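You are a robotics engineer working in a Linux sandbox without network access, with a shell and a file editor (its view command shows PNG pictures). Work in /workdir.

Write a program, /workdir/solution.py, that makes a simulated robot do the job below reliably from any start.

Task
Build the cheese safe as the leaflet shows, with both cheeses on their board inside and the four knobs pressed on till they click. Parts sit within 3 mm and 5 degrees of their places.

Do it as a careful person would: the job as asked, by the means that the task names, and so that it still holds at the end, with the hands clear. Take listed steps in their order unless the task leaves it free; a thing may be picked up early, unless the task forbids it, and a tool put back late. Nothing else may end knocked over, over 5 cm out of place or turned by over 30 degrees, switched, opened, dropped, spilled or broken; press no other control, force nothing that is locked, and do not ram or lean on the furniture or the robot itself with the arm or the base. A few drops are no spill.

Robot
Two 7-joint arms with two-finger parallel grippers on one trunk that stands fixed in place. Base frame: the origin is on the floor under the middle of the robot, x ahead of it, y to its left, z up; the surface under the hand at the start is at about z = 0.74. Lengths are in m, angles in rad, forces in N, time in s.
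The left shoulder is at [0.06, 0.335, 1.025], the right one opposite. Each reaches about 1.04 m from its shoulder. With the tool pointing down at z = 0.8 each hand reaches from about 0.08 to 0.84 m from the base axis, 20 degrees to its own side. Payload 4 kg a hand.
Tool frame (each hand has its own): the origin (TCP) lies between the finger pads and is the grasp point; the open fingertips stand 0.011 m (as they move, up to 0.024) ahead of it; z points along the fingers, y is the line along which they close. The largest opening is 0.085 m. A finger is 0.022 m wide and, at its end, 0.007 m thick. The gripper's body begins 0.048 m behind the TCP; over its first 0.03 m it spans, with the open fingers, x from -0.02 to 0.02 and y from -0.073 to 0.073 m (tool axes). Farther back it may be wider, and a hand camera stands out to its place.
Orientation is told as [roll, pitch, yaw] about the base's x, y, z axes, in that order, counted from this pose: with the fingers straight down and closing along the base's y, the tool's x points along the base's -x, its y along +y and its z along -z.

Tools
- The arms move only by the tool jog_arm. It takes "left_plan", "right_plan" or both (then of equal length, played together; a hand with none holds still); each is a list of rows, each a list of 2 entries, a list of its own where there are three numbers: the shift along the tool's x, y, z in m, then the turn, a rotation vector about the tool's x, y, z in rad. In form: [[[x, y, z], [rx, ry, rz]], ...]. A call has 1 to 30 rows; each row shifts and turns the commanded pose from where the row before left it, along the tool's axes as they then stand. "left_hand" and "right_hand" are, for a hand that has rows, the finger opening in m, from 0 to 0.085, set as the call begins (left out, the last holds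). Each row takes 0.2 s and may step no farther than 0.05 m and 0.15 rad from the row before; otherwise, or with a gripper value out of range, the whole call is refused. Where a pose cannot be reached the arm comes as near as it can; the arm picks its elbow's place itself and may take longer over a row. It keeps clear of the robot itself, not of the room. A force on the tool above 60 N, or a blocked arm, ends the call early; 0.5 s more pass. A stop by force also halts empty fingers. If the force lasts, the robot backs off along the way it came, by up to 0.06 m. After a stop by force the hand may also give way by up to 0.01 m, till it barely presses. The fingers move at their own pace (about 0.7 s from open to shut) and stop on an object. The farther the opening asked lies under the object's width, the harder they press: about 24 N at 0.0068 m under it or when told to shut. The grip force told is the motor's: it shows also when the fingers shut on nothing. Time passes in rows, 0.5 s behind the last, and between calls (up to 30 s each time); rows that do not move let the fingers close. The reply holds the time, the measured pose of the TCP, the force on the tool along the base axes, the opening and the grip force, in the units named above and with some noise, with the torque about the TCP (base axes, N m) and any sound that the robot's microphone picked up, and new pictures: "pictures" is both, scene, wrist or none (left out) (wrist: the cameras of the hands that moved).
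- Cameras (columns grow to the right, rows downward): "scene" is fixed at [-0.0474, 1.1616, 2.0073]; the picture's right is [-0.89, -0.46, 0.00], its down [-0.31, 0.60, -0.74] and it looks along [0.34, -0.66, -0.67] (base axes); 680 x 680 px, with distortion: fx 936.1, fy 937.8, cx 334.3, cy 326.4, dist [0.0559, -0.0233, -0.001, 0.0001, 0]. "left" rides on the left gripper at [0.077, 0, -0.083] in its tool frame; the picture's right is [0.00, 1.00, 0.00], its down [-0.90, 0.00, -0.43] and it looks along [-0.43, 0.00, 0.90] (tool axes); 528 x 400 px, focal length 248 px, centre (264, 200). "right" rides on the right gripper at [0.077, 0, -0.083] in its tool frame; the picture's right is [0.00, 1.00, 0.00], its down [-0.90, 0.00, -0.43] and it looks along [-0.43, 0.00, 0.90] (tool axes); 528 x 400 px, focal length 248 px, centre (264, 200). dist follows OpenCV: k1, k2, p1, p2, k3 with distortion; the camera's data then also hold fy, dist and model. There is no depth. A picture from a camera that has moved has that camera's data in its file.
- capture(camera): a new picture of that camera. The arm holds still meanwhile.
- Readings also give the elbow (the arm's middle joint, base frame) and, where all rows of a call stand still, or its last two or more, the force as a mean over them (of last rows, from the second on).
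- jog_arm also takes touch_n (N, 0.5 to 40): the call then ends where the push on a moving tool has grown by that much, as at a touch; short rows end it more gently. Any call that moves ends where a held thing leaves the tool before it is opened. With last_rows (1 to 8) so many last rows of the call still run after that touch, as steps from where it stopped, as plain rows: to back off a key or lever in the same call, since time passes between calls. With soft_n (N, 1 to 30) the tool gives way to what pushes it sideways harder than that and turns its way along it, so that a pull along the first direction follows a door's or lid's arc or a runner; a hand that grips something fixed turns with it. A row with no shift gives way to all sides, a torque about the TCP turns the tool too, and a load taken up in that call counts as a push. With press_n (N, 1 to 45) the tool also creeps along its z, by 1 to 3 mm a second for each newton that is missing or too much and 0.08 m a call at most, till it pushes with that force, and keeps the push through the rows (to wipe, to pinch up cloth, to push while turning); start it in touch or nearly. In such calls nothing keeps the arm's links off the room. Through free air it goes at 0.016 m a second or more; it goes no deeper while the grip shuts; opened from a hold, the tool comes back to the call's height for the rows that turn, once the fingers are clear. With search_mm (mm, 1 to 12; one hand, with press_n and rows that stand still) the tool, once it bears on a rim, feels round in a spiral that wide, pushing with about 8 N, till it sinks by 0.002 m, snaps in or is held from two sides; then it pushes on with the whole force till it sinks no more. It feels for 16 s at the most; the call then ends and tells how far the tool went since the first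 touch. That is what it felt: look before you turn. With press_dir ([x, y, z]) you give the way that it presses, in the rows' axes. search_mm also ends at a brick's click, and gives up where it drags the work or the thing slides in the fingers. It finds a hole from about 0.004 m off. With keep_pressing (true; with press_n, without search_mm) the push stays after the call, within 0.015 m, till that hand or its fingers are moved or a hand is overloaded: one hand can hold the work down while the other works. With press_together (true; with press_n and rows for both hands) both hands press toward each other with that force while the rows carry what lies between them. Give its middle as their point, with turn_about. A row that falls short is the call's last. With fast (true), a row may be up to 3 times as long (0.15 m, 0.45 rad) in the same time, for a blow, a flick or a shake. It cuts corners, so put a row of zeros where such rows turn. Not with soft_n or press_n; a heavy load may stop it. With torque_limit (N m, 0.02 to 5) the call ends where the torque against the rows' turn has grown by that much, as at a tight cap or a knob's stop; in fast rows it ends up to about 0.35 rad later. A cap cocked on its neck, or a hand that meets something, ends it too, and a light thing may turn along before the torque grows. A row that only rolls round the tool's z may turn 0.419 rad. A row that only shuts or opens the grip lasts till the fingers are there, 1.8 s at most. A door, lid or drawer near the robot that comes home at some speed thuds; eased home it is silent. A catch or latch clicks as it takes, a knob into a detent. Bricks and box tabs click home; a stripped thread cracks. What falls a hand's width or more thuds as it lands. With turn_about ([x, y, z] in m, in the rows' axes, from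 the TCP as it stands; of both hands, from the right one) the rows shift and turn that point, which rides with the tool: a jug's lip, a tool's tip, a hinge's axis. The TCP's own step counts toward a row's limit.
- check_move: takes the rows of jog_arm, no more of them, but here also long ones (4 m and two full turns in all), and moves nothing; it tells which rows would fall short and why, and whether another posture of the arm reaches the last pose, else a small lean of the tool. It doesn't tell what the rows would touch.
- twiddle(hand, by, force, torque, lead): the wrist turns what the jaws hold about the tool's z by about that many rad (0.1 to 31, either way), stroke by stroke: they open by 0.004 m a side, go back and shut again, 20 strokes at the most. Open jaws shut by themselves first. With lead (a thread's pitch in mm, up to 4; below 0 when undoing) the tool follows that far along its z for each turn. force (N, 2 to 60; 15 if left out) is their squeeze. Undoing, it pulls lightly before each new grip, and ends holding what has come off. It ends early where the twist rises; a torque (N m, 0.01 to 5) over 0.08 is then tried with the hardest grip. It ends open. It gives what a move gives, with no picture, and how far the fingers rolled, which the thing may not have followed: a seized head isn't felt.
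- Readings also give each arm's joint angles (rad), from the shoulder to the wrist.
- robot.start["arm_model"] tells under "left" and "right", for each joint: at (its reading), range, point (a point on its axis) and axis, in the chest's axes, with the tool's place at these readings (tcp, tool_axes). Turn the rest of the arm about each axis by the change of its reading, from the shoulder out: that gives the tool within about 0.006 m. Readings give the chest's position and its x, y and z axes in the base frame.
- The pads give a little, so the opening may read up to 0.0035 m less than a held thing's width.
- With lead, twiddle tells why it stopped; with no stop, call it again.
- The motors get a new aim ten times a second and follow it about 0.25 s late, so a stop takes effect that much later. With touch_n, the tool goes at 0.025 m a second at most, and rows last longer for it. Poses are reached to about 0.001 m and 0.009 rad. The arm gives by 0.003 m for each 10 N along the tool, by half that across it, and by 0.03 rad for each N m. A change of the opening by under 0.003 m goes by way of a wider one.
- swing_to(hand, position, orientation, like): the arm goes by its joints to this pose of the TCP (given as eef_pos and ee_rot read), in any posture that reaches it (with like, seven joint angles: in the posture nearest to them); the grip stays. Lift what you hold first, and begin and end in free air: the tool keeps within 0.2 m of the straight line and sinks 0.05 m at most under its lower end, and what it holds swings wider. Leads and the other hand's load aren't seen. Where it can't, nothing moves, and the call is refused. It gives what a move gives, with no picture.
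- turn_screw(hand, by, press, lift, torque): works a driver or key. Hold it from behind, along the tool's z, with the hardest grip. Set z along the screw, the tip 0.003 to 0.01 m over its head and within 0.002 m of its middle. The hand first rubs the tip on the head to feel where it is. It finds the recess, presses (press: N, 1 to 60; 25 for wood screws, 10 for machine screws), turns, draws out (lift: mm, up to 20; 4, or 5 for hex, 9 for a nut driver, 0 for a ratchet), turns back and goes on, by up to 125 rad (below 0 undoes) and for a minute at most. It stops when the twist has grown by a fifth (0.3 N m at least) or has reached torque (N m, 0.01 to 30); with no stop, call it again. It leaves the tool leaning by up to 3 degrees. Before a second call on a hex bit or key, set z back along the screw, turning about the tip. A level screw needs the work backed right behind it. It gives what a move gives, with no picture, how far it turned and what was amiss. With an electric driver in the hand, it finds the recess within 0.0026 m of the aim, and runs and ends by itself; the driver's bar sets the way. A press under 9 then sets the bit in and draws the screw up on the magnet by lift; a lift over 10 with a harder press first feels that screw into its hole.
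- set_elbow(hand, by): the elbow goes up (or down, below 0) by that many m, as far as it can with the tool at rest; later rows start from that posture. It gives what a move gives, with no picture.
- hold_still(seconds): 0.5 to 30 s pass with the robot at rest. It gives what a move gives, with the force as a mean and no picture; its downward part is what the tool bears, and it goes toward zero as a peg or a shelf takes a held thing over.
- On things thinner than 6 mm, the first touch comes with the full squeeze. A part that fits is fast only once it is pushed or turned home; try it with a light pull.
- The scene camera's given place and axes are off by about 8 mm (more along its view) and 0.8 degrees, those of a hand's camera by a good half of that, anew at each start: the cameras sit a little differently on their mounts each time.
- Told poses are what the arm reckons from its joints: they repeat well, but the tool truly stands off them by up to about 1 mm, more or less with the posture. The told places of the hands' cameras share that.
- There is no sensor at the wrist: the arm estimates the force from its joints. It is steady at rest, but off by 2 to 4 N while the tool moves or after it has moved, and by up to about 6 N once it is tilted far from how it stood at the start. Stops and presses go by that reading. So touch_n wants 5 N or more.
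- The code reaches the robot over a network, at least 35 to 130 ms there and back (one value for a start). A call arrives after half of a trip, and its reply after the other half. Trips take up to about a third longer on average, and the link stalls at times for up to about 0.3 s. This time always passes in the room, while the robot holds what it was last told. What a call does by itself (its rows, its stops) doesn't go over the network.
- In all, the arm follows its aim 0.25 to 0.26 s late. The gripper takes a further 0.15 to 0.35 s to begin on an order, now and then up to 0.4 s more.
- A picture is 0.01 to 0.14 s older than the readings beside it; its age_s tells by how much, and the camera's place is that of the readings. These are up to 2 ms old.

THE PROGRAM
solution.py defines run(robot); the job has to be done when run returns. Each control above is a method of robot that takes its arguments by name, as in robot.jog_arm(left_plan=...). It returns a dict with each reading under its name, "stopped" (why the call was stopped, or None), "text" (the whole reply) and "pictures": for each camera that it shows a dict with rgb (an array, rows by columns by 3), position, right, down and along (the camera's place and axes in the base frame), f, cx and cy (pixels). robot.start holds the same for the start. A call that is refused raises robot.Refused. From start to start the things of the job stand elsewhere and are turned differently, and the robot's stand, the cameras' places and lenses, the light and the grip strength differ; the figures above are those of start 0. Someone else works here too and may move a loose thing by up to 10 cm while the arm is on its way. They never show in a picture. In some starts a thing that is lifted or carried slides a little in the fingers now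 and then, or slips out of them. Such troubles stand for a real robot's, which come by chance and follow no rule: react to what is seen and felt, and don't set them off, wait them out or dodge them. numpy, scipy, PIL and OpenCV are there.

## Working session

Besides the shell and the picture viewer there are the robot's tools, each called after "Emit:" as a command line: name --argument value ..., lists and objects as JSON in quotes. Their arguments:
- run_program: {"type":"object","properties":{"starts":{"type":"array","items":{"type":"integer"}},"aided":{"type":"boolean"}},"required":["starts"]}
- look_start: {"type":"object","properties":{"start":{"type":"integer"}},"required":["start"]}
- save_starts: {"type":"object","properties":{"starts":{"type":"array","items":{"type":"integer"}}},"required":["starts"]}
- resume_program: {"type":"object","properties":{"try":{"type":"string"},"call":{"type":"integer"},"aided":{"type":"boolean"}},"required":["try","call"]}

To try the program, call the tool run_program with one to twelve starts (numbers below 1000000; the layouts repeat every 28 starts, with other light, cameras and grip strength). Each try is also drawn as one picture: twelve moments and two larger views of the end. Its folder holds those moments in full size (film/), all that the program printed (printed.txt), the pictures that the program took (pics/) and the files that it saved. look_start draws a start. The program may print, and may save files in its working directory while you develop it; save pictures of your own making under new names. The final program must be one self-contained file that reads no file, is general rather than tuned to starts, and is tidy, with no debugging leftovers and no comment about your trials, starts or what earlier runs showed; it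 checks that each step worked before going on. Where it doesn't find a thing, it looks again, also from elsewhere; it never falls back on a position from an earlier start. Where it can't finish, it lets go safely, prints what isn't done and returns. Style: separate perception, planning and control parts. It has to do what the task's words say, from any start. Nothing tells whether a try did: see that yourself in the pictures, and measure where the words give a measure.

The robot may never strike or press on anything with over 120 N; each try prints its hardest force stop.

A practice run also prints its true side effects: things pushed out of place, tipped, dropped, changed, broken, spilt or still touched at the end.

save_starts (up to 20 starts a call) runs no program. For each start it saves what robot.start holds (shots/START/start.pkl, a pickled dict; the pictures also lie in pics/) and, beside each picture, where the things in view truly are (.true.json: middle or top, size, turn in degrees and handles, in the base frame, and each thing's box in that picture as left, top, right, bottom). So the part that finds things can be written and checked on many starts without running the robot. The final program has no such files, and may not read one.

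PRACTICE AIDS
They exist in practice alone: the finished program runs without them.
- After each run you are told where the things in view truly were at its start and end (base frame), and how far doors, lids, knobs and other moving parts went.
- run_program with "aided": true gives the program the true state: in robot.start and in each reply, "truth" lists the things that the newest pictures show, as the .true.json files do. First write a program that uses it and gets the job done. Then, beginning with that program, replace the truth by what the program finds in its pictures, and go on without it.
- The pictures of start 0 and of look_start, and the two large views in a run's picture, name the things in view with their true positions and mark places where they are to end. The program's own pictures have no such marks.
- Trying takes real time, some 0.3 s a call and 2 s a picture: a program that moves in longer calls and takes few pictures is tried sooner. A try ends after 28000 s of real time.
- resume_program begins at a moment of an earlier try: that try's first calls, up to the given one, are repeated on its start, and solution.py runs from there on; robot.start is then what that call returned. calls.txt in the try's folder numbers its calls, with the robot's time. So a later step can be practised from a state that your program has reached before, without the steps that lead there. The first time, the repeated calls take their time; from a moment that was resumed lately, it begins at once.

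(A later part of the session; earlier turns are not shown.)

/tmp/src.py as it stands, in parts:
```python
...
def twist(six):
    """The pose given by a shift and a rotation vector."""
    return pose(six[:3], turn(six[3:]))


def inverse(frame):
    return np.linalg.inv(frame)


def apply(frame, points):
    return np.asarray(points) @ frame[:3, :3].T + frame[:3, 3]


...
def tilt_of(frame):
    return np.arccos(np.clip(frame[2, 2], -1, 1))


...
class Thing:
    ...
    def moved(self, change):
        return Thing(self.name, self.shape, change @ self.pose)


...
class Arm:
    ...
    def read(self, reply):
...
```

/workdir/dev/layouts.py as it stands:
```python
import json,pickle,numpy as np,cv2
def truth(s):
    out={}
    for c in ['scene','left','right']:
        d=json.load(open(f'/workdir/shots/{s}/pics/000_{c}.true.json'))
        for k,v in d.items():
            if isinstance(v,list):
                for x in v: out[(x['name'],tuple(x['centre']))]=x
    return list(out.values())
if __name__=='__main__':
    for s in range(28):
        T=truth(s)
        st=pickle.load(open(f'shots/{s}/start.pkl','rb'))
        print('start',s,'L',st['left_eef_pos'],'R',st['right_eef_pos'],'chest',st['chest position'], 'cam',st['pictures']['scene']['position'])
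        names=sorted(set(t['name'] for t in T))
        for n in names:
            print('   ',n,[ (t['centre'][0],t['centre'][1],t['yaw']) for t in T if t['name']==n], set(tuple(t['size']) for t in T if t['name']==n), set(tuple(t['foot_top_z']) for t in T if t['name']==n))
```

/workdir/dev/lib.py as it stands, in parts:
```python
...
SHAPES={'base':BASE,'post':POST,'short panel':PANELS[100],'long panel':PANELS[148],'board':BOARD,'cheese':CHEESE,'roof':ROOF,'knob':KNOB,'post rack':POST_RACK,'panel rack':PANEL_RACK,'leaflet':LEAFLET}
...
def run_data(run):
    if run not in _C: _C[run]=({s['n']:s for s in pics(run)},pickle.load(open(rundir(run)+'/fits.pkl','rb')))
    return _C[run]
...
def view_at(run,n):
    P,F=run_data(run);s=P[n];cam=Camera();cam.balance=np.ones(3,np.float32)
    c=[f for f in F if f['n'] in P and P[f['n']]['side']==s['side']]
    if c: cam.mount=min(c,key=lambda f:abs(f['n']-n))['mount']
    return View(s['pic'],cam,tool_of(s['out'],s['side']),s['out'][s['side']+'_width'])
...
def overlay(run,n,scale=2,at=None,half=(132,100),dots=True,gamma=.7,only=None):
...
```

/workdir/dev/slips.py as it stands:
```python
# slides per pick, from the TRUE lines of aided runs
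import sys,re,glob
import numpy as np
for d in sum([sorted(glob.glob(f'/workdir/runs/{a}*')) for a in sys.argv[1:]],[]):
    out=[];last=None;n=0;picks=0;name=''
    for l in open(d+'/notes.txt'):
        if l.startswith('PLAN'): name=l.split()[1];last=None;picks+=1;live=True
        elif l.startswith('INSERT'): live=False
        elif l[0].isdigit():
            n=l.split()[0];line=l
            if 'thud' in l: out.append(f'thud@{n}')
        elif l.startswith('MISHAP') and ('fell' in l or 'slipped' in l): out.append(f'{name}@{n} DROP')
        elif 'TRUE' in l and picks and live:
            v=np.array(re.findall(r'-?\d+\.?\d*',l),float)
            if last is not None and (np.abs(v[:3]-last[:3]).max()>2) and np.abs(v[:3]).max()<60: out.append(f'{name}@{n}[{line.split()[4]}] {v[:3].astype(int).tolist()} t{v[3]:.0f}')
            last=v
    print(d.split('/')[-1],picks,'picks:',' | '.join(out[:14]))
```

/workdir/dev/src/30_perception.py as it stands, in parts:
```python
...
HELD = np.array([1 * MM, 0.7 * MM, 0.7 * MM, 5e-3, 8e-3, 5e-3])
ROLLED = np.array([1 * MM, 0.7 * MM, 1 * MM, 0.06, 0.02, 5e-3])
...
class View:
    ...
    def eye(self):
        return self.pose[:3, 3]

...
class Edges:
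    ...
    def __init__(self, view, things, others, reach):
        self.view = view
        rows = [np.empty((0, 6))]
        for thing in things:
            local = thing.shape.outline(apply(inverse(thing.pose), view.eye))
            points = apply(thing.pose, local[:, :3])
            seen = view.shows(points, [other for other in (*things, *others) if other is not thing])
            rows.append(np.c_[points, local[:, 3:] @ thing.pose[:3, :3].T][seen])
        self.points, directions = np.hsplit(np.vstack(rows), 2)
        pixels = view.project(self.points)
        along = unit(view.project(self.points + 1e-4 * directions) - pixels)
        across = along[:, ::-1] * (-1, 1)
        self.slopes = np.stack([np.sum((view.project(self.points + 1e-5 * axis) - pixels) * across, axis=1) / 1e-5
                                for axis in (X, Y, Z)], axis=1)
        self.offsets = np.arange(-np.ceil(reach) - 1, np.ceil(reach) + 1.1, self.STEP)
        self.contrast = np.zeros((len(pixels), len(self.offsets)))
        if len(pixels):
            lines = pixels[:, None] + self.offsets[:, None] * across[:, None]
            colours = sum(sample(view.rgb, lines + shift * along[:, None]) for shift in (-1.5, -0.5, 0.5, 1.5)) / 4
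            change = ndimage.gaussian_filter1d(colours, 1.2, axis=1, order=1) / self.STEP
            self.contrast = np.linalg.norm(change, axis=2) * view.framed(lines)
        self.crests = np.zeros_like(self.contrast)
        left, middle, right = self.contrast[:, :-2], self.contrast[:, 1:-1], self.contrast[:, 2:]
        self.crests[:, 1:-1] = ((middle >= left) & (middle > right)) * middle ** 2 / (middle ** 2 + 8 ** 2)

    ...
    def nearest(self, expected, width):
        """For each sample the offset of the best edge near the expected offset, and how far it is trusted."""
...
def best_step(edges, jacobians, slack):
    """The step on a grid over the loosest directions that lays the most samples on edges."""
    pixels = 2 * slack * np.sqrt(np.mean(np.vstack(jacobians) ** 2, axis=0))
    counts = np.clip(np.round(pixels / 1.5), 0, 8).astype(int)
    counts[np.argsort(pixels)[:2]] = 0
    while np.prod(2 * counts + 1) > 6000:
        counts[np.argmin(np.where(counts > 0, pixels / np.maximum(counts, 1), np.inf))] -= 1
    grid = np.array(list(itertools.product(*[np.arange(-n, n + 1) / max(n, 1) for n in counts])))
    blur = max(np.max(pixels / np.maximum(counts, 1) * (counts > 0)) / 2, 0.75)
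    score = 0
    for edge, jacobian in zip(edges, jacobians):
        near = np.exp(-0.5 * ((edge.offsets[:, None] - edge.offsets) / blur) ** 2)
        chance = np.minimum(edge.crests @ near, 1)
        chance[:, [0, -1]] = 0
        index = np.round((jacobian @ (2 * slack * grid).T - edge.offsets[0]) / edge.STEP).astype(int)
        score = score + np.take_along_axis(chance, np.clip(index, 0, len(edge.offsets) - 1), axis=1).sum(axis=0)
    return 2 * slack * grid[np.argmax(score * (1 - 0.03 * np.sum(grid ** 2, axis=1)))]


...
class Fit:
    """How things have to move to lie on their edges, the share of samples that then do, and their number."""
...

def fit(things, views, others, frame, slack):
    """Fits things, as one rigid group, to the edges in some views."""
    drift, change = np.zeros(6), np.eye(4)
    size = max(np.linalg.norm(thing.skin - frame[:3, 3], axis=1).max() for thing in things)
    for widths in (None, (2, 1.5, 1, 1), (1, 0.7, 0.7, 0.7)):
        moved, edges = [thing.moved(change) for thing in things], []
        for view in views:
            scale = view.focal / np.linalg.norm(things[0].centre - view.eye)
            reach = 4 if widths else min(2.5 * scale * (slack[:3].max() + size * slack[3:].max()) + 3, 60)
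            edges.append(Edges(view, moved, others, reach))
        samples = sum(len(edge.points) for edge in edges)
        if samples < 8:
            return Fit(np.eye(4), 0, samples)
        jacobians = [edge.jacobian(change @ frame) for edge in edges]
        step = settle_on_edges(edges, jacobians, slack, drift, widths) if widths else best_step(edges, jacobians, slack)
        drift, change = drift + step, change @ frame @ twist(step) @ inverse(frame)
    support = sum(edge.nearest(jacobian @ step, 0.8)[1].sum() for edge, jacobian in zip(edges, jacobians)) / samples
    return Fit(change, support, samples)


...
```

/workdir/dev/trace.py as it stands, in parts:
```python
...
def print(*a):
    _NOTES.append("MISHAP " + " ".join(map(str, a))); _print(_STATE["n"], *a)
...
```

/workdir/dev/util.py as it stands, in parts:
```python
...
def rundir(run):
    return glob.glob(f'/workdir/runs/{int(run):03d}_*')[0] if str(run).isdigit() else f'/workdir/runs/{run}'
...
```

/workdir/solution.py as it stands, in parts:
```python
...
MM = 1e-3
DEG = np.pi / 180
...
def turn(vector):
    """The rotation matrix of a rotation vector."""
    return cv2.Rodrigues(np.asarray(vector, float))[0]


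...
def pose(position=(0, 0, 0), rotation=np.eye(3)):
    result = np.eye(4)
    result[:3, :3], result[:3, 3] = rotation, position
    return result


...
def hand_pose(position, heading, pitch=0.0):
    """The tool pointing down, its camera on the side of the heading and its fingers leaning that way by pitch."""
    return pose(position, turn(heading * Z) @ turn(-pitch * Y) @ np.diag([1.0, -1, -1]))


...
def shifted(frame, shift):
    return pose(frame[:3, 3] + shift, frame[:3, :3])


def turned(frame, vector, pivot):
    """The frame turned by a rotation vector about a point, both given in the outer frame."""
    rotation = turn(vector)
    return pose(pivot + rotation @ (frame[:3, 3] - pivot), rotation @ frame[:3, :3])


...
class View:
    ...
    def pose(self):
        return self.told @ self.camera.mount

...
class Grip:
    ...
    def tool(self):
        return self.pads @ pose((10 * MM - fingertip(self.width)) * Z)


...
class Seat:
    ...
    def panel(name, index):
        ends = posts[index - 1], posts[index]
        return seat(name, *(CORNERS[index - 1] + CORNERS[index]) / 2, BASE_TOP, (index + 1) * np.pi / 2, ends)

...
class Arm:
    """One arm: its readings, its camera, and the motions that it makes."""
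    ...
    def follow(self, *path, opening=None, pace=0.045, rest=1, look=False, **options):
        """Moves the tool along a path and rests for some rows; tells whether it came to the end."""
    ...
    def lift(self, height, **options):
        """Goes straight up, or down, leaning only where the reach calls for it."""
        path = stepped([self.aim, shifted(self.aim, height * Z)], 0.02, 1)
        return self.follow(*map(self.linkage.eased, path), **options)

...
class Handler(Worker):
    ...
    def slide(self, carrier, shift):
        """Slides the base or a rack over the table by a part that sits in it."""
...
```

Emit:
run_program --starts '[39]' --aided true

```text
start 39: the program ran to its end; ended at 180 s after 48 calls; force stops 0; side effects: none; picture: runs/021_start39/film.png
truly, at the start (base frame, m): cheese safe base middle [0.476, -0.045, 0.757], turned 179.0 degrees; corner post middle [0.459, 0.238, 0.811], turned -97.0 degrees; corner post middle [0.454, 0.188, 0.811], turned -97.0 degrees; corner post middle [0.448, 0.138, 0.811], turned -97.0 degrees; corner post middle [0.442, 0.089, 0.811], turned -97.0 degrees; short gauze panel middle [0.582, -0.343, 0.792], turned -87.0 degrees; short gauze panel middle [0.622, -0.341, 0.792], turned -87.0 degrees; long gauze panel middle [0.662, -0.338, 0.792], turned -87.0 degrees; long gauze panel middle [0.702, -0.336, 0.792], turned -87.0 degrees; cheese board middle [0.399, -0.243, 0.758], turned -64.0 degrees; small goat cheese middle [0.511, -0.21, 0.755], turned -125.0 degrees; small goat cheese middle [0.457, -0.412, 0.755], turned -75.0 degrees; cheese safe roof middle [0.594, 0.198, 0.761], turned -90.0 degrees; wooden knob middle [0.55, 0.406, 0.753], turned 145.0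 degrees; wooden knob middle [0.381, 0.089, 0.753], turned -78.0 degrees; wooden knob middle [0.752, 0.156, 0.753], turned -63.0 degrees
truly, at the end (base frame, m): cheese safe base middle [0.476, -0.045, 0.757], turned 179.0 degrees; corner post middle [0.459, 0.238, 0.811], turned -97.0 degrees; corner post middle [0.454, 0.188, 0.811], turned -97.0 degrees; corner post middle [0.448, 0.138, 0.811], turned -97.0 degrees; corner post middle [0.442, 0.089, 0.811], turned -97.0 degrees; short gauze panel middle [0.582, -0.343, 0.792], turned -87.0 degrees; short gauze panel middle [0.622, -0.341, 0.792], turned -87.0 degrees; long gauze panel middle [0.615, -0.6, 0.743], turned -90.0 degrees; long gauze panel middle [0.702, -0.336, 0.792], turned -87.0 degrees; cheese board middle [0.399, -0.243, 0.758], turned -64.0 degrees; small goat cheese middle [0.511, -0.21, 0.755], turned -125.0 degrees; small goat cheese middle [0.457, -0.412, 0.755], turned -75.0 degrees; cheese safe roof middle [0.594, 0.198, 0.761], turned -90.0 degrees; wooden knob middle [0.55, 0.406, 0.753], turned 145.0 degrees; wooden knob middle [0.381, 0.089, 0.753], turned -78.0 degrees; wooden knob middle [0.752, 0.156, 0.753], turned -63.0 degrees
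48 calls 48 real 122 cpu 24
```

```bash
cd /workdir; for r in 021_start39; do grep -v "fit \|TRUE" runs/$r/notes.txt | sed -n '34,75p' | cut -c1-130; done | head -75; cd dev; cat > x.py <<'E'
from lib import *
r='021_start39'
P,F=run_data(r);print(sorted(P))
ns=[34,37,38,39]
ims=[overlay(r,n,3,at=(264,230),half=(130,80),dots=False) for n in ns]
cv2.imwrite('a.png',np.vstack([np.hstack(ims[:2]),np.hstack(ims[2:])])[:,:,::-1])
E
python x.py
```

```text
32 swi r t153 r0 p[0.6461, -0.601, 0.964] F[0.1, -0.3, -0.2] w0.0851 g0.1 q3 -0.00   
33 jog r t155 r5 p[0.6458, -0.601, 0.8245] F[0.3, 0.4, 1.2] w0.0221 g0.0 q3 -0.02 _hand=0.022 wrist  
34 jog r t156 r3 p[0.6459, -0.6009, 0.7727] F[1.0, -1.1, 0.7] w0.0221 g0.0 q3 -0.02 wrist  
35 jog r t158 r4 p[0.6462, -0.601, 0.7677] F[0.9, 0.2, 1.4] w0.0221 g0.0 q3 -0.02 uch_n=5 stopped in row 2 (right hand): TOUCH 
TIP 3.3
TRUTH [0.609, -0.601, 0.743] yaw -88.0 tilt 90 [0.74, 0.746]
36 jog r t159 r4 p[0.6464, -0.601, 0.7689] F[0.9, 0.4, 0.2] w0.0221 g0.0 q3 -0.02   
TIP 4.5
37 jog r t161 r6 p[0.6467, -0.6011, 0.7698] F[-0.1, -0.7, 2.9] w0.0 g21.2 q3 -0.02 _hand=0 wrist  
TRUTH [0.615, -0.6, 0.743] yaw -90.0 tilt 90 [0.74, 0.746]
38 jog r t163 r5 p[0.6465, -0.6009, 0.7985] F[1.6, -0.8, 0.4] w0.0 g20.9 q3 -0.02 wrist  
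TRUTH [0.615, -0.6, 0.743] yaw -90.0 tilt 90 [0.74, 0.746]
39 jog r t165 r7 p[0.6459, -0.6011, 0.8991] F[0.1, -0.5, 0.4] w0.0 g20.6 q3 -0.04 wrist  
TRUTH [0.615, -0.6, 0.743] yaw -90.0 tilt 90 [0.74, 0.746]
40 jog r t167 r5 p[0.646, -0.6008, 0.899] F[0.8, -1.1, -0.8] w0.0 g21.0 q3 -0.25 wrist  
TRUTH [0.615, -0.6, 0.743] yaw -90.0 tilt 90 [0.74, 0.746]
Q [-0.712  0.681 -0.248  1.548 -0.229  0.487  2.304]
41 jog r t168 r5 p[0.6457, -0.601, 0.8991] F[0.5, -1.2, -0.7] w0.0 g20.7 q3 -1.01 wrist  
TRUTH [0.615, -0.6, 0.743] yaw -90.0 tilt 90 [0.74, 0.746]
Q [-1.328  1.045 -1.012  1.936 -0.044 -0.293  2.618]
42 jog r t170 r5 p[0.6455, -0.6013, 0.8992] F[0.9, -1.5, -1.5] w0.0 g21.2 q3 -1.27 wrist  
TRUTH [0.615, -0.6, 0.743] yaw -90.0 tilt 90 [0.74, 0.746]
Q [-1.543  1.752 -1.274  1.974  0.632 -0.518  2.751]
43 jog r t171 r3 p[0.6464, -0.6009, 0.8254] F[0.5, -0.1, -1.1] w0.0 g20.7 q3 -1.14 wrist  
TRUTH [0.615, -0.6, 0.743] yaw -90.0 tilt 90 [0.74, 0.746]
44 jog r t173 r5 p[0.6466, -0.6013, 0.8215] F[0.4, -0.8, -1.3] w0.0 g20.8 q3 -1.14 wrist  
TRUTH [0.615, -0.6, 0.743] yaw -90.0 tilt 90 [0.74, 0.746]
45 jog r t175 r5 p[0.6465, -0.6013, 0.8217] F[0.0, -1.4, -2.0] w0.0221 g0.1 q3 -1.14 _hand=0.022  
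TRUTH [0.615, -0.6, 0.743] yaw -90.0 tilt 90 [0.74, 0.746]
46 jog r t176 r2 p[0.6064, -0.6012, 0.8216] F[0.1, -0.9, -1.5] w0.0221 g0.1 q3 -1.09 wrist  
TRUTH [0.615, -0.6, 0.743] yaw -90.0 tilt 90 [0.74, 0.746]
47 jog r t177 r4 p[0.6059, -0.6008, 0.9419] F[1.0, -1.6, -2.4] w0.0221 g0.0 q3 -1.19   
48 jog r t180 r13 p[0.606, -0.6007, 0.9421] F[0.5, -0.5, 1.5] w0.0221 g0.1 q3 -0.18 wrist  
TRUTH [0.615, -0.6, 0.743] yaw -90.0 tilt 90 [0.74, 0.746]
[3, 5, 7, 9, 12, 14, 16, 18, 21, 23, 27, 30, 33, 34, 37, 38, 39, 40, 41, 42, 43, 44, 46, 48]
```

View /workdir/dev/a.png

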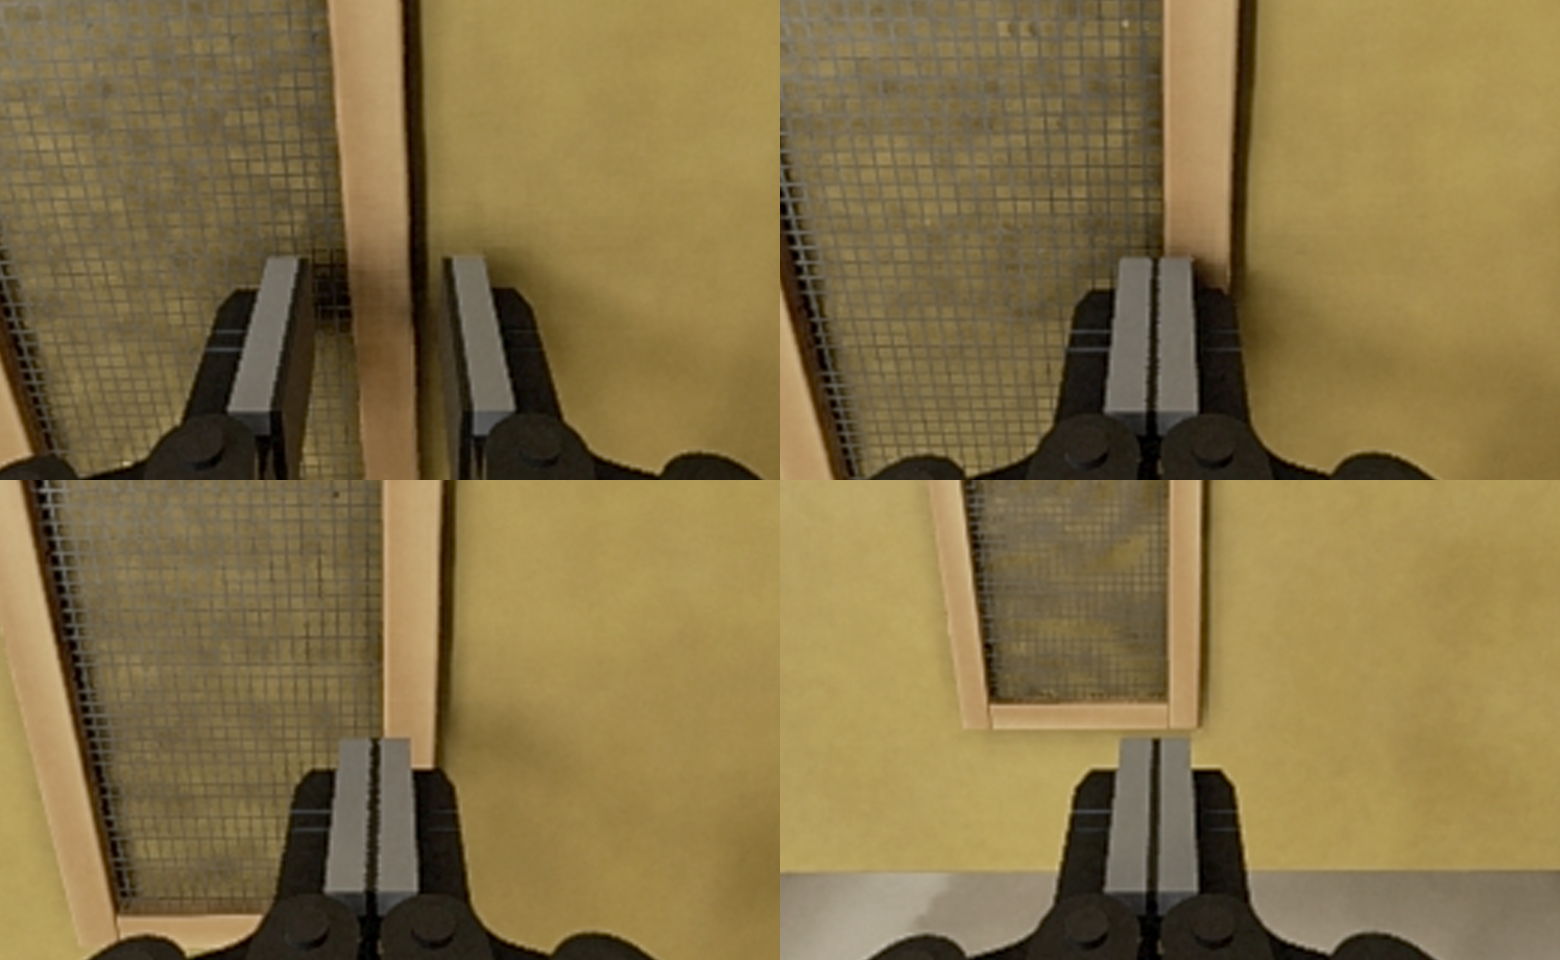

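```bash
cd /workdir; cat > dev/exp/pinch2.py <<'E'

def run(robot):
    st = pickle.load(open('/workdir/shots/11/start.pkl', 'rb'))
    class R:
        Refused = robot.Refused; start = {**st, **robot.start}; last = robot.start
        def jog_arm(s, **k): s.last = robot.jog_arm(**k); return s.last
    r = R(); arm = Arm(r, 'right'); H = 0.7405
    def truth():
        tr = r.last['truth']; tr = tr['things'] if isinstance(tr, dict) else tr
        return min((t for t in tr if 'long' in t['name']), key=lambda t: t['centre'][1])
    def say(s): t = truth(); print(s, f"tip {(arm.tool[2, 3] - 0.0239 - 0.74) * 1e3:.1f} w{arm.opening} g{arm.squeeze} F{arm.force}", t['centre'], t['yaw'], t['tilt'])
    for roll, up, shut in VARIANTS:
        t = truth(); c = np.array(t['centre']); yaw = (t['yaw'] % 180) * DEG
        far = c + 0.038 * (turn(yaw * Z) @ -Y)
        def down(z):
            tip = np.array([far[0], far[1], H + z]); return turned(hand_pose(tip + 0.0239 * Z, yaw), roll * DEG * (turn(yaw * Z) @ X), tip)
        arm.follow(down(0.02), opening=0.018, look=True); arm.follow(down(0.007)); arm.follow(down(-0.004), touch_n=5, rest=3); say(f'== {roll} {up} {shut} touch')
        arm.follow(shifted(arm.aim, up * MM * Z), rest=3); say('up')
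        arm.follow(opening=shut * MM, rest=6, look=True); say('shut')
        low = arm.aim
        arm.follow(shifted(low, 0.02 * Z), pace=0.005, look=True); say('lift')
        arm.follow(shifted(low, 0.05 * Z), shifted(low, (0.05, 0.05, 0.05)), shifted(low, 0.02 * Z), look=True); say('carry')
        arm.follow(shifted(low, 0.002 * Z), pace=0.005); arm.follow(opening=0.02, rest=4); arm.lift(0.02, look=True)
import pickle
VARIANTS = [(0, 0, 0), (0, 0, 9), (0, -1, 9), (6, 0, 9), (6, -1, 0), (15, 0, 9), (-6, 0, 9)]
E
cat dev/src/*.py dev/exp/pinch2.py > solution.py
```

```text
(no output)
```

Emit:
resume_program --try "021_start39" --call 34 --aided true

```text
start 39: the program ran to its end; ended at 270 s after 70 calls; force stops 0; side effects: none; picture: runs/022_start39/film.png
truly, at the start (base frame, m): cheese safe base middle [0.476, -0.045, 0.757], turned 179.0 degrees; corner post middle [0.459, 0.238, 0.811], turned -97.0 degrees; corner post middle [0.454, 0.188, 0.811], turned -97.0 degrees; corner post middle [0.448, 0.138, 0.811], turned -97.0 degrees; corner post middle [0.442, 0.089, 0.811], turned -97.0 degrees; short gauze panel middle [0.582, -0.343, 0.792], turned -87.0 degrees; short gauze panel middle [0.622, -0.341, 0.792], turned -87.0 degrees; long gauze panel middle [0.662, -0.338, 0.792], turned -87.0 degrees; long gauze panel middle [0.702, -0.336, 0.792], turned -87.0 degrees; cheese board middle [0.399, -0.243, 0.758], turned -64.0 degrees; small goat cheese middle [0.511, -0.21, 0.755], turned -125.0 degrees; small goat cheese middle [0.457, -0.412, 0.755], turned -75.0 degrees; cheese safe roof middle [0.594, 0.198, 0.761], turned -90.0 degrees; wooden knob middle [0.55, 0.406, 0.753], turned 145.0 degrees; wooden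 knob middle [0.381, 0.089, 0.753], turned -78.0 degrees; wooden knob middle [0.752, 0.156, 0.753], turned -63.0 degrees
truly, at the end (base frame, m): cheese safe base middle [0.476, -0.045, 0.757], turned 179.0 degrees; corner post middle [0.459, 0.238, 0.811], turned -97.0 degrees; corner post middle [0.454, 0.188, 0.811], turned -97.0 degrees; corner post middle [0.448, 0.138, 0.811], turned -97.0 degrees; corner post middle [0.442, 0.089, 0.811], turned -97.0 degrees; short gauze panel middle [0.582, -0.343, 0.792], turned -87.0 degrees; short gauze panel middle [0.622, -0.341, 0.792], turned -87.0 degrees; long gauze panel middle [0.638, -0.603, 0.743], turned -89.0 degrees; long gauze panel middle [0.702, -0.336, 0.792], turned -87.0 degrees; cheese board middle [0.399, -0.243, 0.758], turned -64.0 degrees; small goat cheese middle [0.511, -0.21, 0.755], turned -125.0 degrees; small goat cheese middle [0.457, -0.412, 0.755], turned -75.0 degrees; cheese safe roof middle [0.594, 0.198, 0.761], turned -90.0 degrees; wooden knob middle [0.55, 0.406, 0.753], turned 145.0 degrees; wooden knob middle [0.381, 0.089, 0.753], turned -78.0 degrees; wooden knob middle [0.752, 0.156, 0.753], turned -63.0 degrees
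0 90
lift tip 23.7 w0.0 g20.3 F[-0.2 -0.7  0. ] [0.623, -0.6, 0.743] -89.0 90
carry tip 24.0 w0.0 g20.8 F[ 0.5 -0.1  1.1] [0.623, -0.6, 0.743] -89.0 90
== 0 0 9 touch tip 3.9 w0.0179 g0.4 F[-0.4 -1.3  2. ] [0.63, -0.601, 0.743] -88.0 90
up tip 4.0 w0.0179 g0.2 F[-0.4 -1.1  1.2] [0.63, -0.6, 0.743] -88.0 90
shut tip 4.3 w0.0104 g4.1 F[-0.2 -1.6  1.5] [0.628, -0.601, 0.743] -88.0 90
lift tip 24.0 w0.0104 g3.9 F[ 1.  -0.7  0.5] [0.629, -0.601, 0.763] -88.0 90
carry tip 24.2 w0.0101 g4.0 F[ 0.  -0.8  1.2] [0.629, -0.6, 0.763] -88.0 90
== 0 -1 9 touch tip 3.9 w0.0176 g0.3 F[ 1.  -1.2  1.9] [0.63, -0.601, 0.743] -88.0 90
up tip 3.9 w0.0176 g0.1 F[ 1.3 -1.3  2.9] [0.63, -0.601, 0.743] -88.0 90
shut tip 6.0 w0.0081 g0.1 F[-0.5 -1.2  2.9] [0.639, -0.601, 0.743] -89.0 90
lift tip 26.1 w0.0081 g0.0 F[ 1.1 -1.  -0.2] [0.639, -0.601, 0.743] -89.0 90
carry tip 25.9 w0.0081 g0.1 F[-0.1 -1.  -0.6] [0.639, -0.601, 0.743] -89.0 90
== 6 0 9 touch tip 2.5 w0.0185 g0.1 F[-0.4 -0.3  2.8] [0.639, -0.601, 0.743] -89.0 90
up tip 2.6 w0.0185 g0.8 F[ 0.1 -0.1  2.3] [0.639, -0.601, 0.743] -89.0 90
shut tip 3.4 w0.0112 g12.3 F[ 0.8 -1.1  3.7] [0.64, -0.601, 0.743] -89.0 90
lift tip 22.7 w0.0112 g11.8 F[ 0.4 -0.4  0.3] [0.64, -0.601, 0.762] -89.0 90
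carry tip 52.2 w0.0112 g11.8 F[ 0.8 -1.5 -0.5] [0.68, -0.559, 0.792] -89.0 90
== 6 -1 0 touch tip 2.7 w0.0176 g0.4 F[-0.4 -1.1  2.5] [0.639, -0.602, 0.743] -89.0 90
up tip 2.6 w0.0176 g0.5 F[-0.3 -1.   3.4] [0.639, -0.602, 0.743] -89.0 90
shut tip 3.2 w0.0112 g25.6 F[ 0.6 -0.9  4.4] [0.639, -0.602, 0.743] -89.0 90
lift tip 21.4 w0.0112 g26.2 F[ 0.  -0.5 -0.5] [0.639, -0.602, 0.761] -89.0 89
carry tip 51.4 w0.0112 g26.2 F[ 0.1 -1.  -0.1] [0.681, -0.559, 0.791] -89.0 90
== 15 0 9 touch tip 16.7 w0.0176 g0.0 F[ 0.9 -0.4  0.9] [0.637, -0.602, 0.743] -89.0 90
up tip 16.6 w0.0176 g0.1 F[ 0.9 -0.6  0.6] [0.637, -0.602, 0.743] -89.0 90
shut tip 16.6 w0.0092 g0.0 F[ 1.2 -0.5  0.6] [0.637, -0.602, 0.743] -89.0 90
lift tip 36.2 w0.0092 g0.0 F[ 0.3 -1.4 -0.3] [0.637, -0.602, 0.743] -89.0 90
carry tip 46.3 w0.0095 g0.0 F[-0.1 -0.5  0. ] [0.637, -0.602, 0.743] -89.0 90
== -6 0 9 touch tip 5.4 w0.0185 g0.5 F[-0.3 -0.5  1.8] [0.638, -0.603, 0.743] -89.0 90
up tip 5.5 w0.0185 g0.1 F[-0.4 -0.5  1.3] [0.638, -0.603, 0.743] -89.0 90
shut tip 5.5 w0.0092 g0.0 F[-0.2 -0.3  0.6] [0.638, -0.603, 0.743] -89.0 90
lift tip 25.2 w0.0092 g0.0 F[-0.2 -1.  -0.2] [0.638, -0.603, 0.743] -89.0 90
carry tip 25.1 w0.0092 g0.1 F[ 0.6 -0.4 -0.8] [0.638, -0.603, 0.743] -89.0 90
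```

```bash
cd /workdir; ls runs | tail -3
cat > dev/exp/pinch3.py <<'E'

def run(robot):
    st = pickle.load(open('/workdir/shots/11/start.pkl', 'rb'))
    class R:
        Refused = robot.Refused; start = {**st, **robot.start}; last = robot.start
        def jog_arm(s, **k): s.last = robot.jog_arm(**k); return s.last
    r = R(); arm = Arm(r, 'right'); H = 0.7405
    def truth():
        tr = r.last['truth']; tr = tr['things'] if isinstance(tr, dict) else tr
        return min((t for t in tr if 'long' in t['name']), key=lambda t: t['centre'][1])
    def say(s): t = truth(); print(s, f"z {arm.tool[2, 3]:.4f} w{arm.opening} g{arm.squeeze} F{arm.force}", t['centre'], t['yaw'], t['tilt'], t['foot_top_z'][0], arm.stopped or '')
    roll = 9
    t = truth(); c = np.array(t['centre']); yaw = (t['yaw'] % 180) * DEG; axis = turn(yaw * Z) @ X
    far = c + 0.038 * (turn(yaw * Z) @ -Y)
    def down(z):
        tip = np.array([far[0], far[1], H + z]); return turned(hand_pose(tip + 0.0239 * Z, yaw), roll * DEG * axis, tip)
    arm.follow(down(0.02), opening=0.018, look=True); arm.follow(down(0.007)); arm.follow(down(-0.004), touch_n=5, rest=3); say('touch')
    arm.follow(opening=0, rest=6); say('shut')
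    arm.follow(shifted(arm.aim, 0.02 * Z), pace=0.005); arm.follow(shifted(arm.aim, 0.11 * Z), look=True); say('lift')
    arm.follow(turned(arm.aim, -np.pi / 2 * axis, arm.aim[:3, 3]), look=True); say('rolled'); print(arm.angles)
    arm.follow(shifted(arm.aim, (0.743 - truth()['foot_top_z'][0]) * Z), pace=0.01, look=True); say('low')
    arm.follow(shifted(arm.aim, (0.74 - truth()['foot_top_z'][0]) * Z), rest=2); say('down')
    arm.follow(opening=0.02, rest=5); say('open')
    arm.follow(arm.aim @ pose(-0.04 * Z), pace=0.01, look=True); say('back')
    arm.follow(shifted(arm.aim, 0.1 * Z), look=True); say('up')
import pickle
E
cat dev/src/*.py dev/exp/pinch3.py > solution.py
```

```text
020_start74
021_start39
022_start39
```

Emit:
resume_program --try "021_start39" --call 34 --aided true

```text
start 39: the program ran to its end; ended at 178 s after 12 calls; force stops 0; side effects: none; picture: runs/023_start39/film.png
truly, at the start (base frame, m): cheese safe base middle [0.476, -0.045, 0.757], turned 179.0 degrees; corner post middle [0.459, 0.238, 0.811], turned -97.0 degrees; corner post middle [0.454, 0.188, 0.811], turned -97.0 degrees; corner post middle [0.448, 0.138, 0.811], turned -97.0 degrees; corner post middle [0.442, 0.089, 0.811], turned -97.0 degrees; short gauze panel middle [0.582, -0.343, 0.792], turned -87.0 degrees; short gauze panel middle [0.622, -0.341, 0.792], turned -87.0 degrees; long gauze panel middle [0.662, -0.338, 0.792], turned -87.0 degrees; long gauze panel middle [0.702, -0.336, 0.792], turned -87.0 degrees; cheese board middle [0.399, -0.243, 0.758], turned -64.0 degrees; small goat cheese middle [0.511, -0.21, 0.755], turned -125.0 degrees; small goat cheese middle [0.457, -0.412, 0.755], turned -75.0 degrees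; cheese safe roof middle [0.594, 0.198, 0.761], turned -90.0 degrees; wooden knob middle [0.55, 0.406, 0.753], turned 145.0 degrees; wooden knob middle [0.381, 0.089, 0.753], turned -78.0 degrees; wooden knob middle [0.752, 0.156, 0.753], turned -63.0 degrees
truly, at the end (base frame, m): cheese safe base middle [0.476, -0.045, 0.757], turned 179.0 degrees; corner post middle [0.459, 0.238, 0.811], turned -97.0 degrees; corner post middle [0.454, 0.188, 0.811], turned -97.0 degrees; corner post middle [0.448, 0.138, 0.811], turned -97.0 degrees; corner post middle [0.442, 0.089, 0.811], turned -97.0 degrees; short gauze panel middle [0.582, -0.343, 0.792], turned -87.0 degrees; short gauze panel middle [0.622, -0.341, 0.792], turned -87.0 degrees; long gauze panel middle [0.726, -0.596, 0.743], turned -88.0 degrees; long gauze panel middle [0.702, -0.336, 0.792], turned -87.0 degrees; cheese board middle [0.399, -0.243, 0.758], turned -64.0 degrees; small goat cheese middle [0.511, -0.21, 0.755], turned -125.0 degrees; small goat cheese middle [0.457, -0.412, 0.755], turned -75.0 degrees; cheese safe roof middle [0.594, 0.198, 0.761], turned -90.0 degrees; wooden knob middle [0.55, 0.406, 0.753], turned 145.0 degrees; wooden knob middle [0.381, 0.089, 0.753], turned -78.0 degrees; wooden knob middle [0.752, 0.156, 0.753], turned -63.0 degrees
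touch z 0.7659 w0.0179 g0.0 F[ 0.9 -1.3  2.6] [0.608, -0.601, 0.743] -88.0 90 0.74 stopped in row 2 (right hand): the force on the tool changed by as much as was asked; the commanded pose now lies on the row's line, as far along as the tool got
shut z 0.7667 w0.0112 g25.9 F[ 1.4 -1.4  4.3] [0.608, -0.6, 0.743] -88.0 90 0.74 
lift z 0.8964 w0.0112 g26.3 F[-0.1 -0.8  0.7] [0.608, -0.6, 0.873] -88.0 90 0.87 
rolled z 0.8967 w0.0112 g25.7 F[ 0.2 -1.7 -1.6] [0.674, -0.598, 0.855] -88.0 180 0.81 
[-1.501  1.548 -1.216  1.974  0.45  -0.48   2.7  ]
low z 0.8282 w0.0112 g26.1 F[ 0.  -0.1 -1.1] [0.674, -0.598, 0.786] -88.0 180 0.742 
down z 0.8262 w0.0112 g25.4 F[ 0.3 -0.4 -1.5] [0.674, -0.598, 0.784] -88.0 180 0.74 
open z 0.8263 w0.0199 g0.1 F[ 0.1 -0.8 -1.5] [0.726, -0.596, 0.743] -88.0 90 0.74 
back z 0.8328 w0.0199 g0.0 F[ 0.  -1.1 -2.2] [0.726, -0.596, 0.743] -88.0 90 0.74 
up z 0.9329 w0.0199 g0.1 F[ 0.1 -2.  -1.2] [0.726, -0.596, 0.743] -88.0 90 0.74
```

```bash
cd /workdir
cp -r dev/src dev/src_v2; cd dev; cat > h1.py <<'E'
# held-thing pictures with truth, from aided runs
from lib import *
def held_cases(run):
    P,F=run_data(run);out=[];seen=set();pads=None
    notes=open(rundir(run)+'/notes.txt').read().split('\n')
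    for f in F:
        n=f['n']
        if n in seen or n not in P or len(f['things'])!=1 or len(f['others']): continue
        s=P[n];o=s['out']
        if o[s['side']+'_finger_force']<1 or not o.get('truth'): continue
        seen.add(n);name,p=f['things'][0];th=Thing(name,SHAPES[name],p.copy())
        tr=o['truth'];tr=tr['things'] if isinstance(tr,dict) else tr
        m=[t for t in tr if name.split()[-1]==t['name'].split()[-1]]
        if not m: continue
        t=min(m,key=lambda t:np.linalg.norm(t['centre']-th.centre))
        if np.linalg.norm(t['centre']-th.centre)>0.05: continue
        out.append(dict(run=run,n=n,name=name,pose=p,pads=f['frame'],centre=np.array(t['centre']),tilt=t['tilt'],view=view_at(run,n)))
    return out
if __name__=='__main__':
    C=sum([held_cases(f'018_start{s}') for s in (57,71,74,75,80)],[])
    pickle.dump([{k:v for k,v in c.items() if k!='view'} for c in C],open('/tmp/held.pkl','wb'))
    import collections;print(collections.Counter(c['name'] for c in C))
E
OMP_NUM_THREADS=1 python h1.py
```

```text
Counter({'post': 42, 'knob': 30, 'long panel': 27, 'short panel': 24, 'cheese': 20, 'board': 10, 'roof': 8})
```

```bash
cd /workdir/dev; python - <<'E'
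p='src/30_perception.py';s=open(p).read()
s=s.replace("""        across = along[:, ::-1] * (-1, 1)
""","""        across = along[:, ::-1] * (-1, 1)
        rarity = 1 / np.maximum(np.sum(np.abs(along @ along.T) > 0.87, axis=1), 8)
        self.weights = rarity * len(rarity) / max(rarity.sum(), 1e-9)
""")
s=s.replace("""        score = score + np.take_along_axis(chance, np.clip(index, 0, len(edge.offsets) - 1), axis=1).sum(axis=0)""",
"""        score = score + edge.weights @ np.take_along_axis(chance, np.clip(index, 0, len(edge.offsets) - 1), axis=1)""")
s=s.replace('''def fit(things, views, others, frame, slack):
    """Fits things, as one rigid group, to the edges in some views."""
    drift, change = np.zeros(6), np.eye(4)
''','''def fit(things, views, others, frame, slack, start=np.eye(4)):
    """Fits things, as one rigid group, to the edges in some views, after moving them and their frame by start."""
    drift, change = np.zeros(6), start
''')
s=s.replace("drift, change = drift + step, change @ frame @ twist(step) @ inverse(frame)","drift, change = drift + step, change @ frame @ twist(step) @ inverse(frame)")
s=s.replace("scale = view.focal / np.linalg.norm(things[0].centre - view.eye)","scale = view.focal / np.linalg.norm(moved[0].centre - view.eye)")
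s=s.replace("support = sum(edge.nearest(jacobian @ step, 0.8)[1].sum() for edge, jacobian in zip(edges, jacobians)) / samples\n    return Fit(change, support, samples)",
"support = sum(edge.weights @ edge.nearest(jacobian @ step, 0.8)[1] for edge, jacobian in zip(edges, jacobians))\n    return Fit(change, support / samples, samples)")
open(p,'w').write(s)
E
cat > h2.py <<'E'
from lib import *
import sys
C=pickle.load(open('/tmp/held.pkl','rb'));names=sys.argv[1].split(',');SL=np.array([3*MM,.7*MM,3*MM,8e-3,.05,5e-3])
def err(c,th,f):
    t=th.moved(f.change);e=c['view'].tool[:3,:3].T@(t.centre-c['centre'])*1e3
    return f"{f.support:.2f}/{f.samples} [{e[0]:5.1f} {e[2]:5.1f} t{np.degrees(tilt_of(t.pose))-c['tilt']:5.1f}]"
last=None
for c in C:
    v=c['view']=view_at(c['run'],c['n'])
    if last is None or last['run']!=c['run'] or last['name']!=c['name'] or c['n']-last['n']>9 or (c['n']-last['n']>4 and c['tilt']<2): hold=inverse(v.tool)@c['pose']
    last=c
    if c['name'].split()[0] not in names: continue
    th=Thing(c['name'],SHAPES[c['name']],v.tool@hold);pads=c['pads'];t0=time.time()
    firm=fit([th],[v],[],pads,ROLLED if c['name']=='knob' else HELD)
    R=[]
    for sink in (2,10,18,26):
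        for a in np.arange(-3,4)*.14:
            st=turned(pose(-sink*MM*Z),a*pads[:3,1],pads[:3,3]);R.append(fit([th],[v],[],inverse(st)@pads,SL,st))
    R.sort(key=lambda f:-f.support*(f.samples>=25))
    far=[f for f in R if np.abs(apply(f.change,th.skin)-apply(R[0].change,th.skin)).max()>4*MM]
    print(c['run'][9:],c['n'],c['name'][:5],'firm',err(c,th,firm),'best',err(c,th,R[0]),'next',err(c,th,far[0]),f'{time.time()-t0:.1f}s')
E
OMP_NUM_THREADS=1 python h2.py short,long
```

```text
57 134 short firm 0.76/67 [  1.3   0.1 t  0.3] best 0.77/83 [ -2.1  19.3 t  0.7] next 0.76/97 [-19.0  14.0 t 19.8] 0.2s
57 135 short firm 0.68/67 [  0.2  -0.8 t  0.3] best 0.78/63 [ -0.5   3.7 t  2.5] next 0.78/98 [-14.3  -1.4 t 19.8] 0.2s
57 137 short firm 0.58/69 [  1.0  -0.3 t  0.1] best 0.77/102 [-16.4   6.7 t 19.8] next 0.74/64 [ -4.8  16.9 t  2.8] 0.3s
57 150 short firm 0.91/67 [  0.8  -0.6 t  0.2] best 0.79/61 [  0.6   5.5 t  1.3] next 0.79/60 [  2.0   4.1 t  3.0] 0.2s
57 151 short firm 0.85/65 [  0.1  -0.6 t  0.2] best 0.77/65 [ -0.4  -0.5 t  0.4] next 0.73/67 [  0.6   2.0 t  2.2] 0.2s
57 152 short firm 0.69/67 [  0.4  -0.7 t  0.3] best 0.81/67 [ -0.7   1.3 t  3.4] next 0.75/65 [ -2.7   1.4 t  0.9] 0.2s
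57 164 long  firm 0.63/60 [  0.8  -0.3 t -0.4] best 0.84/60 [  0.2  -1.0 t -0.5] next 0.75/60 [ -1.1   9.9 t  0.2] 0.2s
57 165 long  firm 0.66/60 [  0.5  -1.1 t -0.9] best 0.82/60 [ -0.1  -1.0 t -0.0] next 0.73/60 [ -1.7   2.7 t  1.9] 0.2s
57 166 long  firm 0.49/60 [  3.6   0.5 t -0.6] best 0.78/60 [ -1.4   6.0 t  1.3] next 0.78/60 [  0.0   0.4 t  2.0] 0.2s
57 177 long  firm 0.84/60 [  0.1  -0.2 t  0.3] best 0.87/60 [  1.2   0.0 t  2.2] next 0.84/61 [  1.1   3.3 t  1.9] 0.2s
57 178 long  firm 0.78/60 [  0.1  -0.7 t  0.1] best 0.81/60 [  0.4  -1.3 t  0.1] next 0.75/60 [ -1.0  -3.5 t  5.0] 0.2s
57 179 long  firm 0.63/60 [ -2.1  -0.3 t  0.8] best 0.76/60 [  0.3  -0.3 t  3.5] next 0.70/60 [ -0.7   4.7 t  3.3] 0.2s
74 133 short firm 0.78/114 [  1.0  -1.0 t  0.1] best 0.73/119 [  5.8  23.9 t 12.4] next 0.73/75 [-23.7  16.4 t 26.1] 0.3s
74 134 short firm 0.60/112 [ -0.7  -1.0 t  0.1] best 0.73/87 [ -4.8   4.8 t 20.4] next 0.73/81 [-21.7  14.6 t 24.6] 0.3s
74 136 short firm 0.76/112 [ -0.4  -0.6 t  0.2] best 0.83/87 [ -8.7   0.4 t 23.3] next 0.76/78 [-25.5  16.9 t 27.1] 0.3s
74 147 short firm 0.82/116 [  0.8  -1.1 t  0.2] best 0.87/118 [  4.1  -4.9 t  2.3] next 0.85/119 [  2.8  -1.0 t  3.2] 0.3s
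74 148 short firm 0.79/117 [ -0.9  -0.3 t  0.3] best 0.80/117 [ -1.0  -0.2 t  0.3] next 0.80/117 [ -0.4   2.0 t  4.9] 0.3s
74 150 short firm 0.64/117 [  0.2  -1.3 t  0.3] best 0.81/113 [ -2.9   3.5 t  5.8] next 0.79/111 [ -5.0   2.9 t  2.1] 0.3s
74 163 long  firm 0.70/112 [  0.1  -0.2 t  0.2] best 0.77/111 [  4.8   4.5 t  5.5] next 0.77/125 [ 17.4   9.3 t 13.1] 0.3s
74 164 long  firm 0.84/111 [  1.1  -0.7 t  0.3] best 0.79/115 [ -3.8   0.7 t  7.8] next 0.76/113 [  2.0   1.6 t  3.9] 0.4s
74 165 long  firm 0.68/111 [  0.8  -1.0 t  0.2] best 0.81/111 [ 15.2   0.6 t 24.9] next 0.75/123 [ 14.4  15.6 t 13.7] 0.4s
74 176 long  firm 0.84/112 [ -0.8   0.1 t  0.3] best 0.84/114 [  0.0   7.8 t  2.9] next 0.82/111 [ -1.3   8.7 t  0.9] 0.3s
74 177 long  firm 0.82/106 [ -0.4   0.9 t  0.2] best 0.86/115 [ -0.5   2.3 t  0.2] next 0.80/114 [  3.3   7.8 t  4.7] 0.3s
74 178 long  firm 0.66/113 [ -0.6   0.4 t  0.6] best 0.85/79 [-17.0  -4.4 t 25.0] next 0.82/112 [ -1.0  -1.4 t  1.5] 0.3s
75 135 short firm 0.85/69 [  0.0  -1.6 t  0.2] best 0.76/69 [  0.7  -1.5 t  1.0] next 0.70/69 [  1.1  -3.1 t  2.2] 0.2s
75 136 short firm 0.82/69 [ -0.4  -1.3 t  0.1] best 0.68/60 [ 10.2  18.1 t 15.2] next 0.67/69 [ -0.7   0.3 t  0.2] 0.2s
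75 138 short firm 0.70/69 [  0.4  -1.5 t  0.2] best 0.77/69 [ -0.8   0.6 t  3.6] next 0.75/69 [  3.5  -4.2 t  2.3] 0.2s
75 149 short firm 0.83/67 [  0.6  -1.8 t  0.2] best 0.83/67 [  0.6  -1.8 t  0.2] next 0.67/36 [ -2.3   3.2 t 22.4] 0.2s
75 150 short firm 0.77/67 [  0.5  -1.2 t  0.1] best 0.76/69 [  1.7  -0.9 t  2.5] next 0.69/69 [ -2.2   2.3 t  5.6] 0.2s
75 151 short firm 0.71/67 [  0.9  -1.6 t  0.2] best 0.78/67 [ -1.5   0.4 t  1.4] next 0.72/71 [ -0.2  -2.3 t  2.9] 0.2s
75 162 long  firm 0.60/60 [ -0.3  -7.3 t -5.7] best 0.79/62 [  1.9  -2.7 t -3.1] next 0.76/62 [ -0.2  -4.4 t -1.2] 0.2s
75 163 long  firm 0.39/62 [ -8.9  -8.8 t-14.6] best 0.67/67 [  1.6   1.9 t -3.5] next 0.67/64 [  8.1  11.5 t  7.4] 0.2s
75 167 long  firm 0.18/62 [-22.7  -8.8 t-15.6] best 0.72/58 [  0.9   2.1 t -4.6] next 0.53/61 [ -4.5  -4.0 t-10.3] 0.2s
75 170 long  firm 0.17/62 [-21.8  -8.9 t 14.5] best 0.75/59 [  1.3   4.6 t -4.3] next 0.69/61 [  1.2   1.2 t -5.6] 0.2s
75 171 long  firm 0.17/62 [-22.2  -9.3 t 13.1] best 0.70/60 [  0.7   4.1 t -5.0] next 0.69/61 [  0.5   0.8 t -5.7] 0.2s
75 172 long  firm 0.17/61 [-27.0  -7.8 t  5.8] best 0.50/61 [  1.1  15.7 t-11.2] next 0.49/65 [ 10.3  11.2 t-13.6] 0.2s
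75 194 long  firm 0.92/62 [  0.3  -1.3 t  0.3] best 0.92/62 [  0.2  -0.5 t  0.4] next 0.89/62 [  1.3   5.7 t  2.9] 0.2s
75 195 long  firm 0.87/62 [ -0.1  -1.5 t  0.2] best 0.87/62 [ -0.2  -0.8 t  0.2] next 0.73/62 [  0.7   4.3 t  2.0] 0.2s
75 196 long  firm 0.68/60 [  0.9  -1.6 t  0.1] best 0.76/62 [ -2.6   6.2 t  0.7] next 0.75/68 [  5.4   9.6 t  6.5] 0.2s
80 138 short firm 0.78/111 [ -0.2   0.5 t  0.3] best 0.79/119 [  5.2  25.1 t  9.0] next 0.77/124 [ 16.7   8.4 t 17.2] 0.2s
80 139 short firm 0.61/111 [ -0.2  -1.0 t  0.6] best 0.77/99 [-18.8  23.0 t 16.3] next 0.76/117 [  3.8  25.7 t  7.9] 0.2s
80 140 short firm 0.65/112 [  0.7  -0.6 t  0.2] best 0.81/76 [-24.1  17.0 t 26.4] next 0.81/108 [ -4.3   3.5 t  3.1] 0.3s
80 153 short firm 0.85/113 [  0.2  -0.0 t  0.3] best 0.81/106 [-18.5  20.0 t 16.6] next 0.77/78 [-18.4   7.4 t 21.8] 0.3s
80 154 short firm 0.84/113 [ -0.3   0.3 t  0.3] best 0.80/78 [-23.0  17.0 t 23.8] next 0.80/77 [-24.0  17.2 t 26.7] 0.3s
80 156 short firm 0.68/112 [ -0.1  -0.5 t  0.3] best 0.86/75 [-23.6  16.3 t 26.2] next 0.81/83 [-15.4  -3.4 t 22.7] 0.3s
80 167 long  firm 0.69/114 [ -0.7   0.8 t  0.3] best 0.78/112 [  0.1   7.5 t  2.3] next 0.77/114 [  1.4   0.4 t  1.6] 0.2s
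80 168 long  firm 0.79/114 [ -1.1   1.4 t -0.2] best 0.80/113 [ -2.1   7.0 t  0.3] next 0.75/114 [  1.9   9.6 t  4.2] 0.2s
80 169 long  firm 0.74/114 [ -0.9   0.7 t -0.3] best 0.82/113 [ -1.4   2.2 t -0.3] next 0.78/111 [ -1.4   8.7 t  1.1] 0.2s
80 180 long  firm 0.80/116 [  0.3  -0.5 t  0.4] best 0.85/113 [  2.4  -2.9 t  1.4] next 0.83/93 [  1.1  -5.2 t 16.3] 0.2s
80 181 long  firm 0.64/116 [  0.0  -0.5 t  0.5] best 0.77/114 [ -0.5   5.5 t  0.8] next 0.73/90 [ -2.8  -9.3 t 24.1] 0.2s
80 182 long  firm 0.72/115 [ -1.2   0.4 t  1.0] best 0.78/114 [ -2.6   5.7 t  1.0] next 0.71/95 [ -4.8  12.2 t 14.9] 0.2s
```

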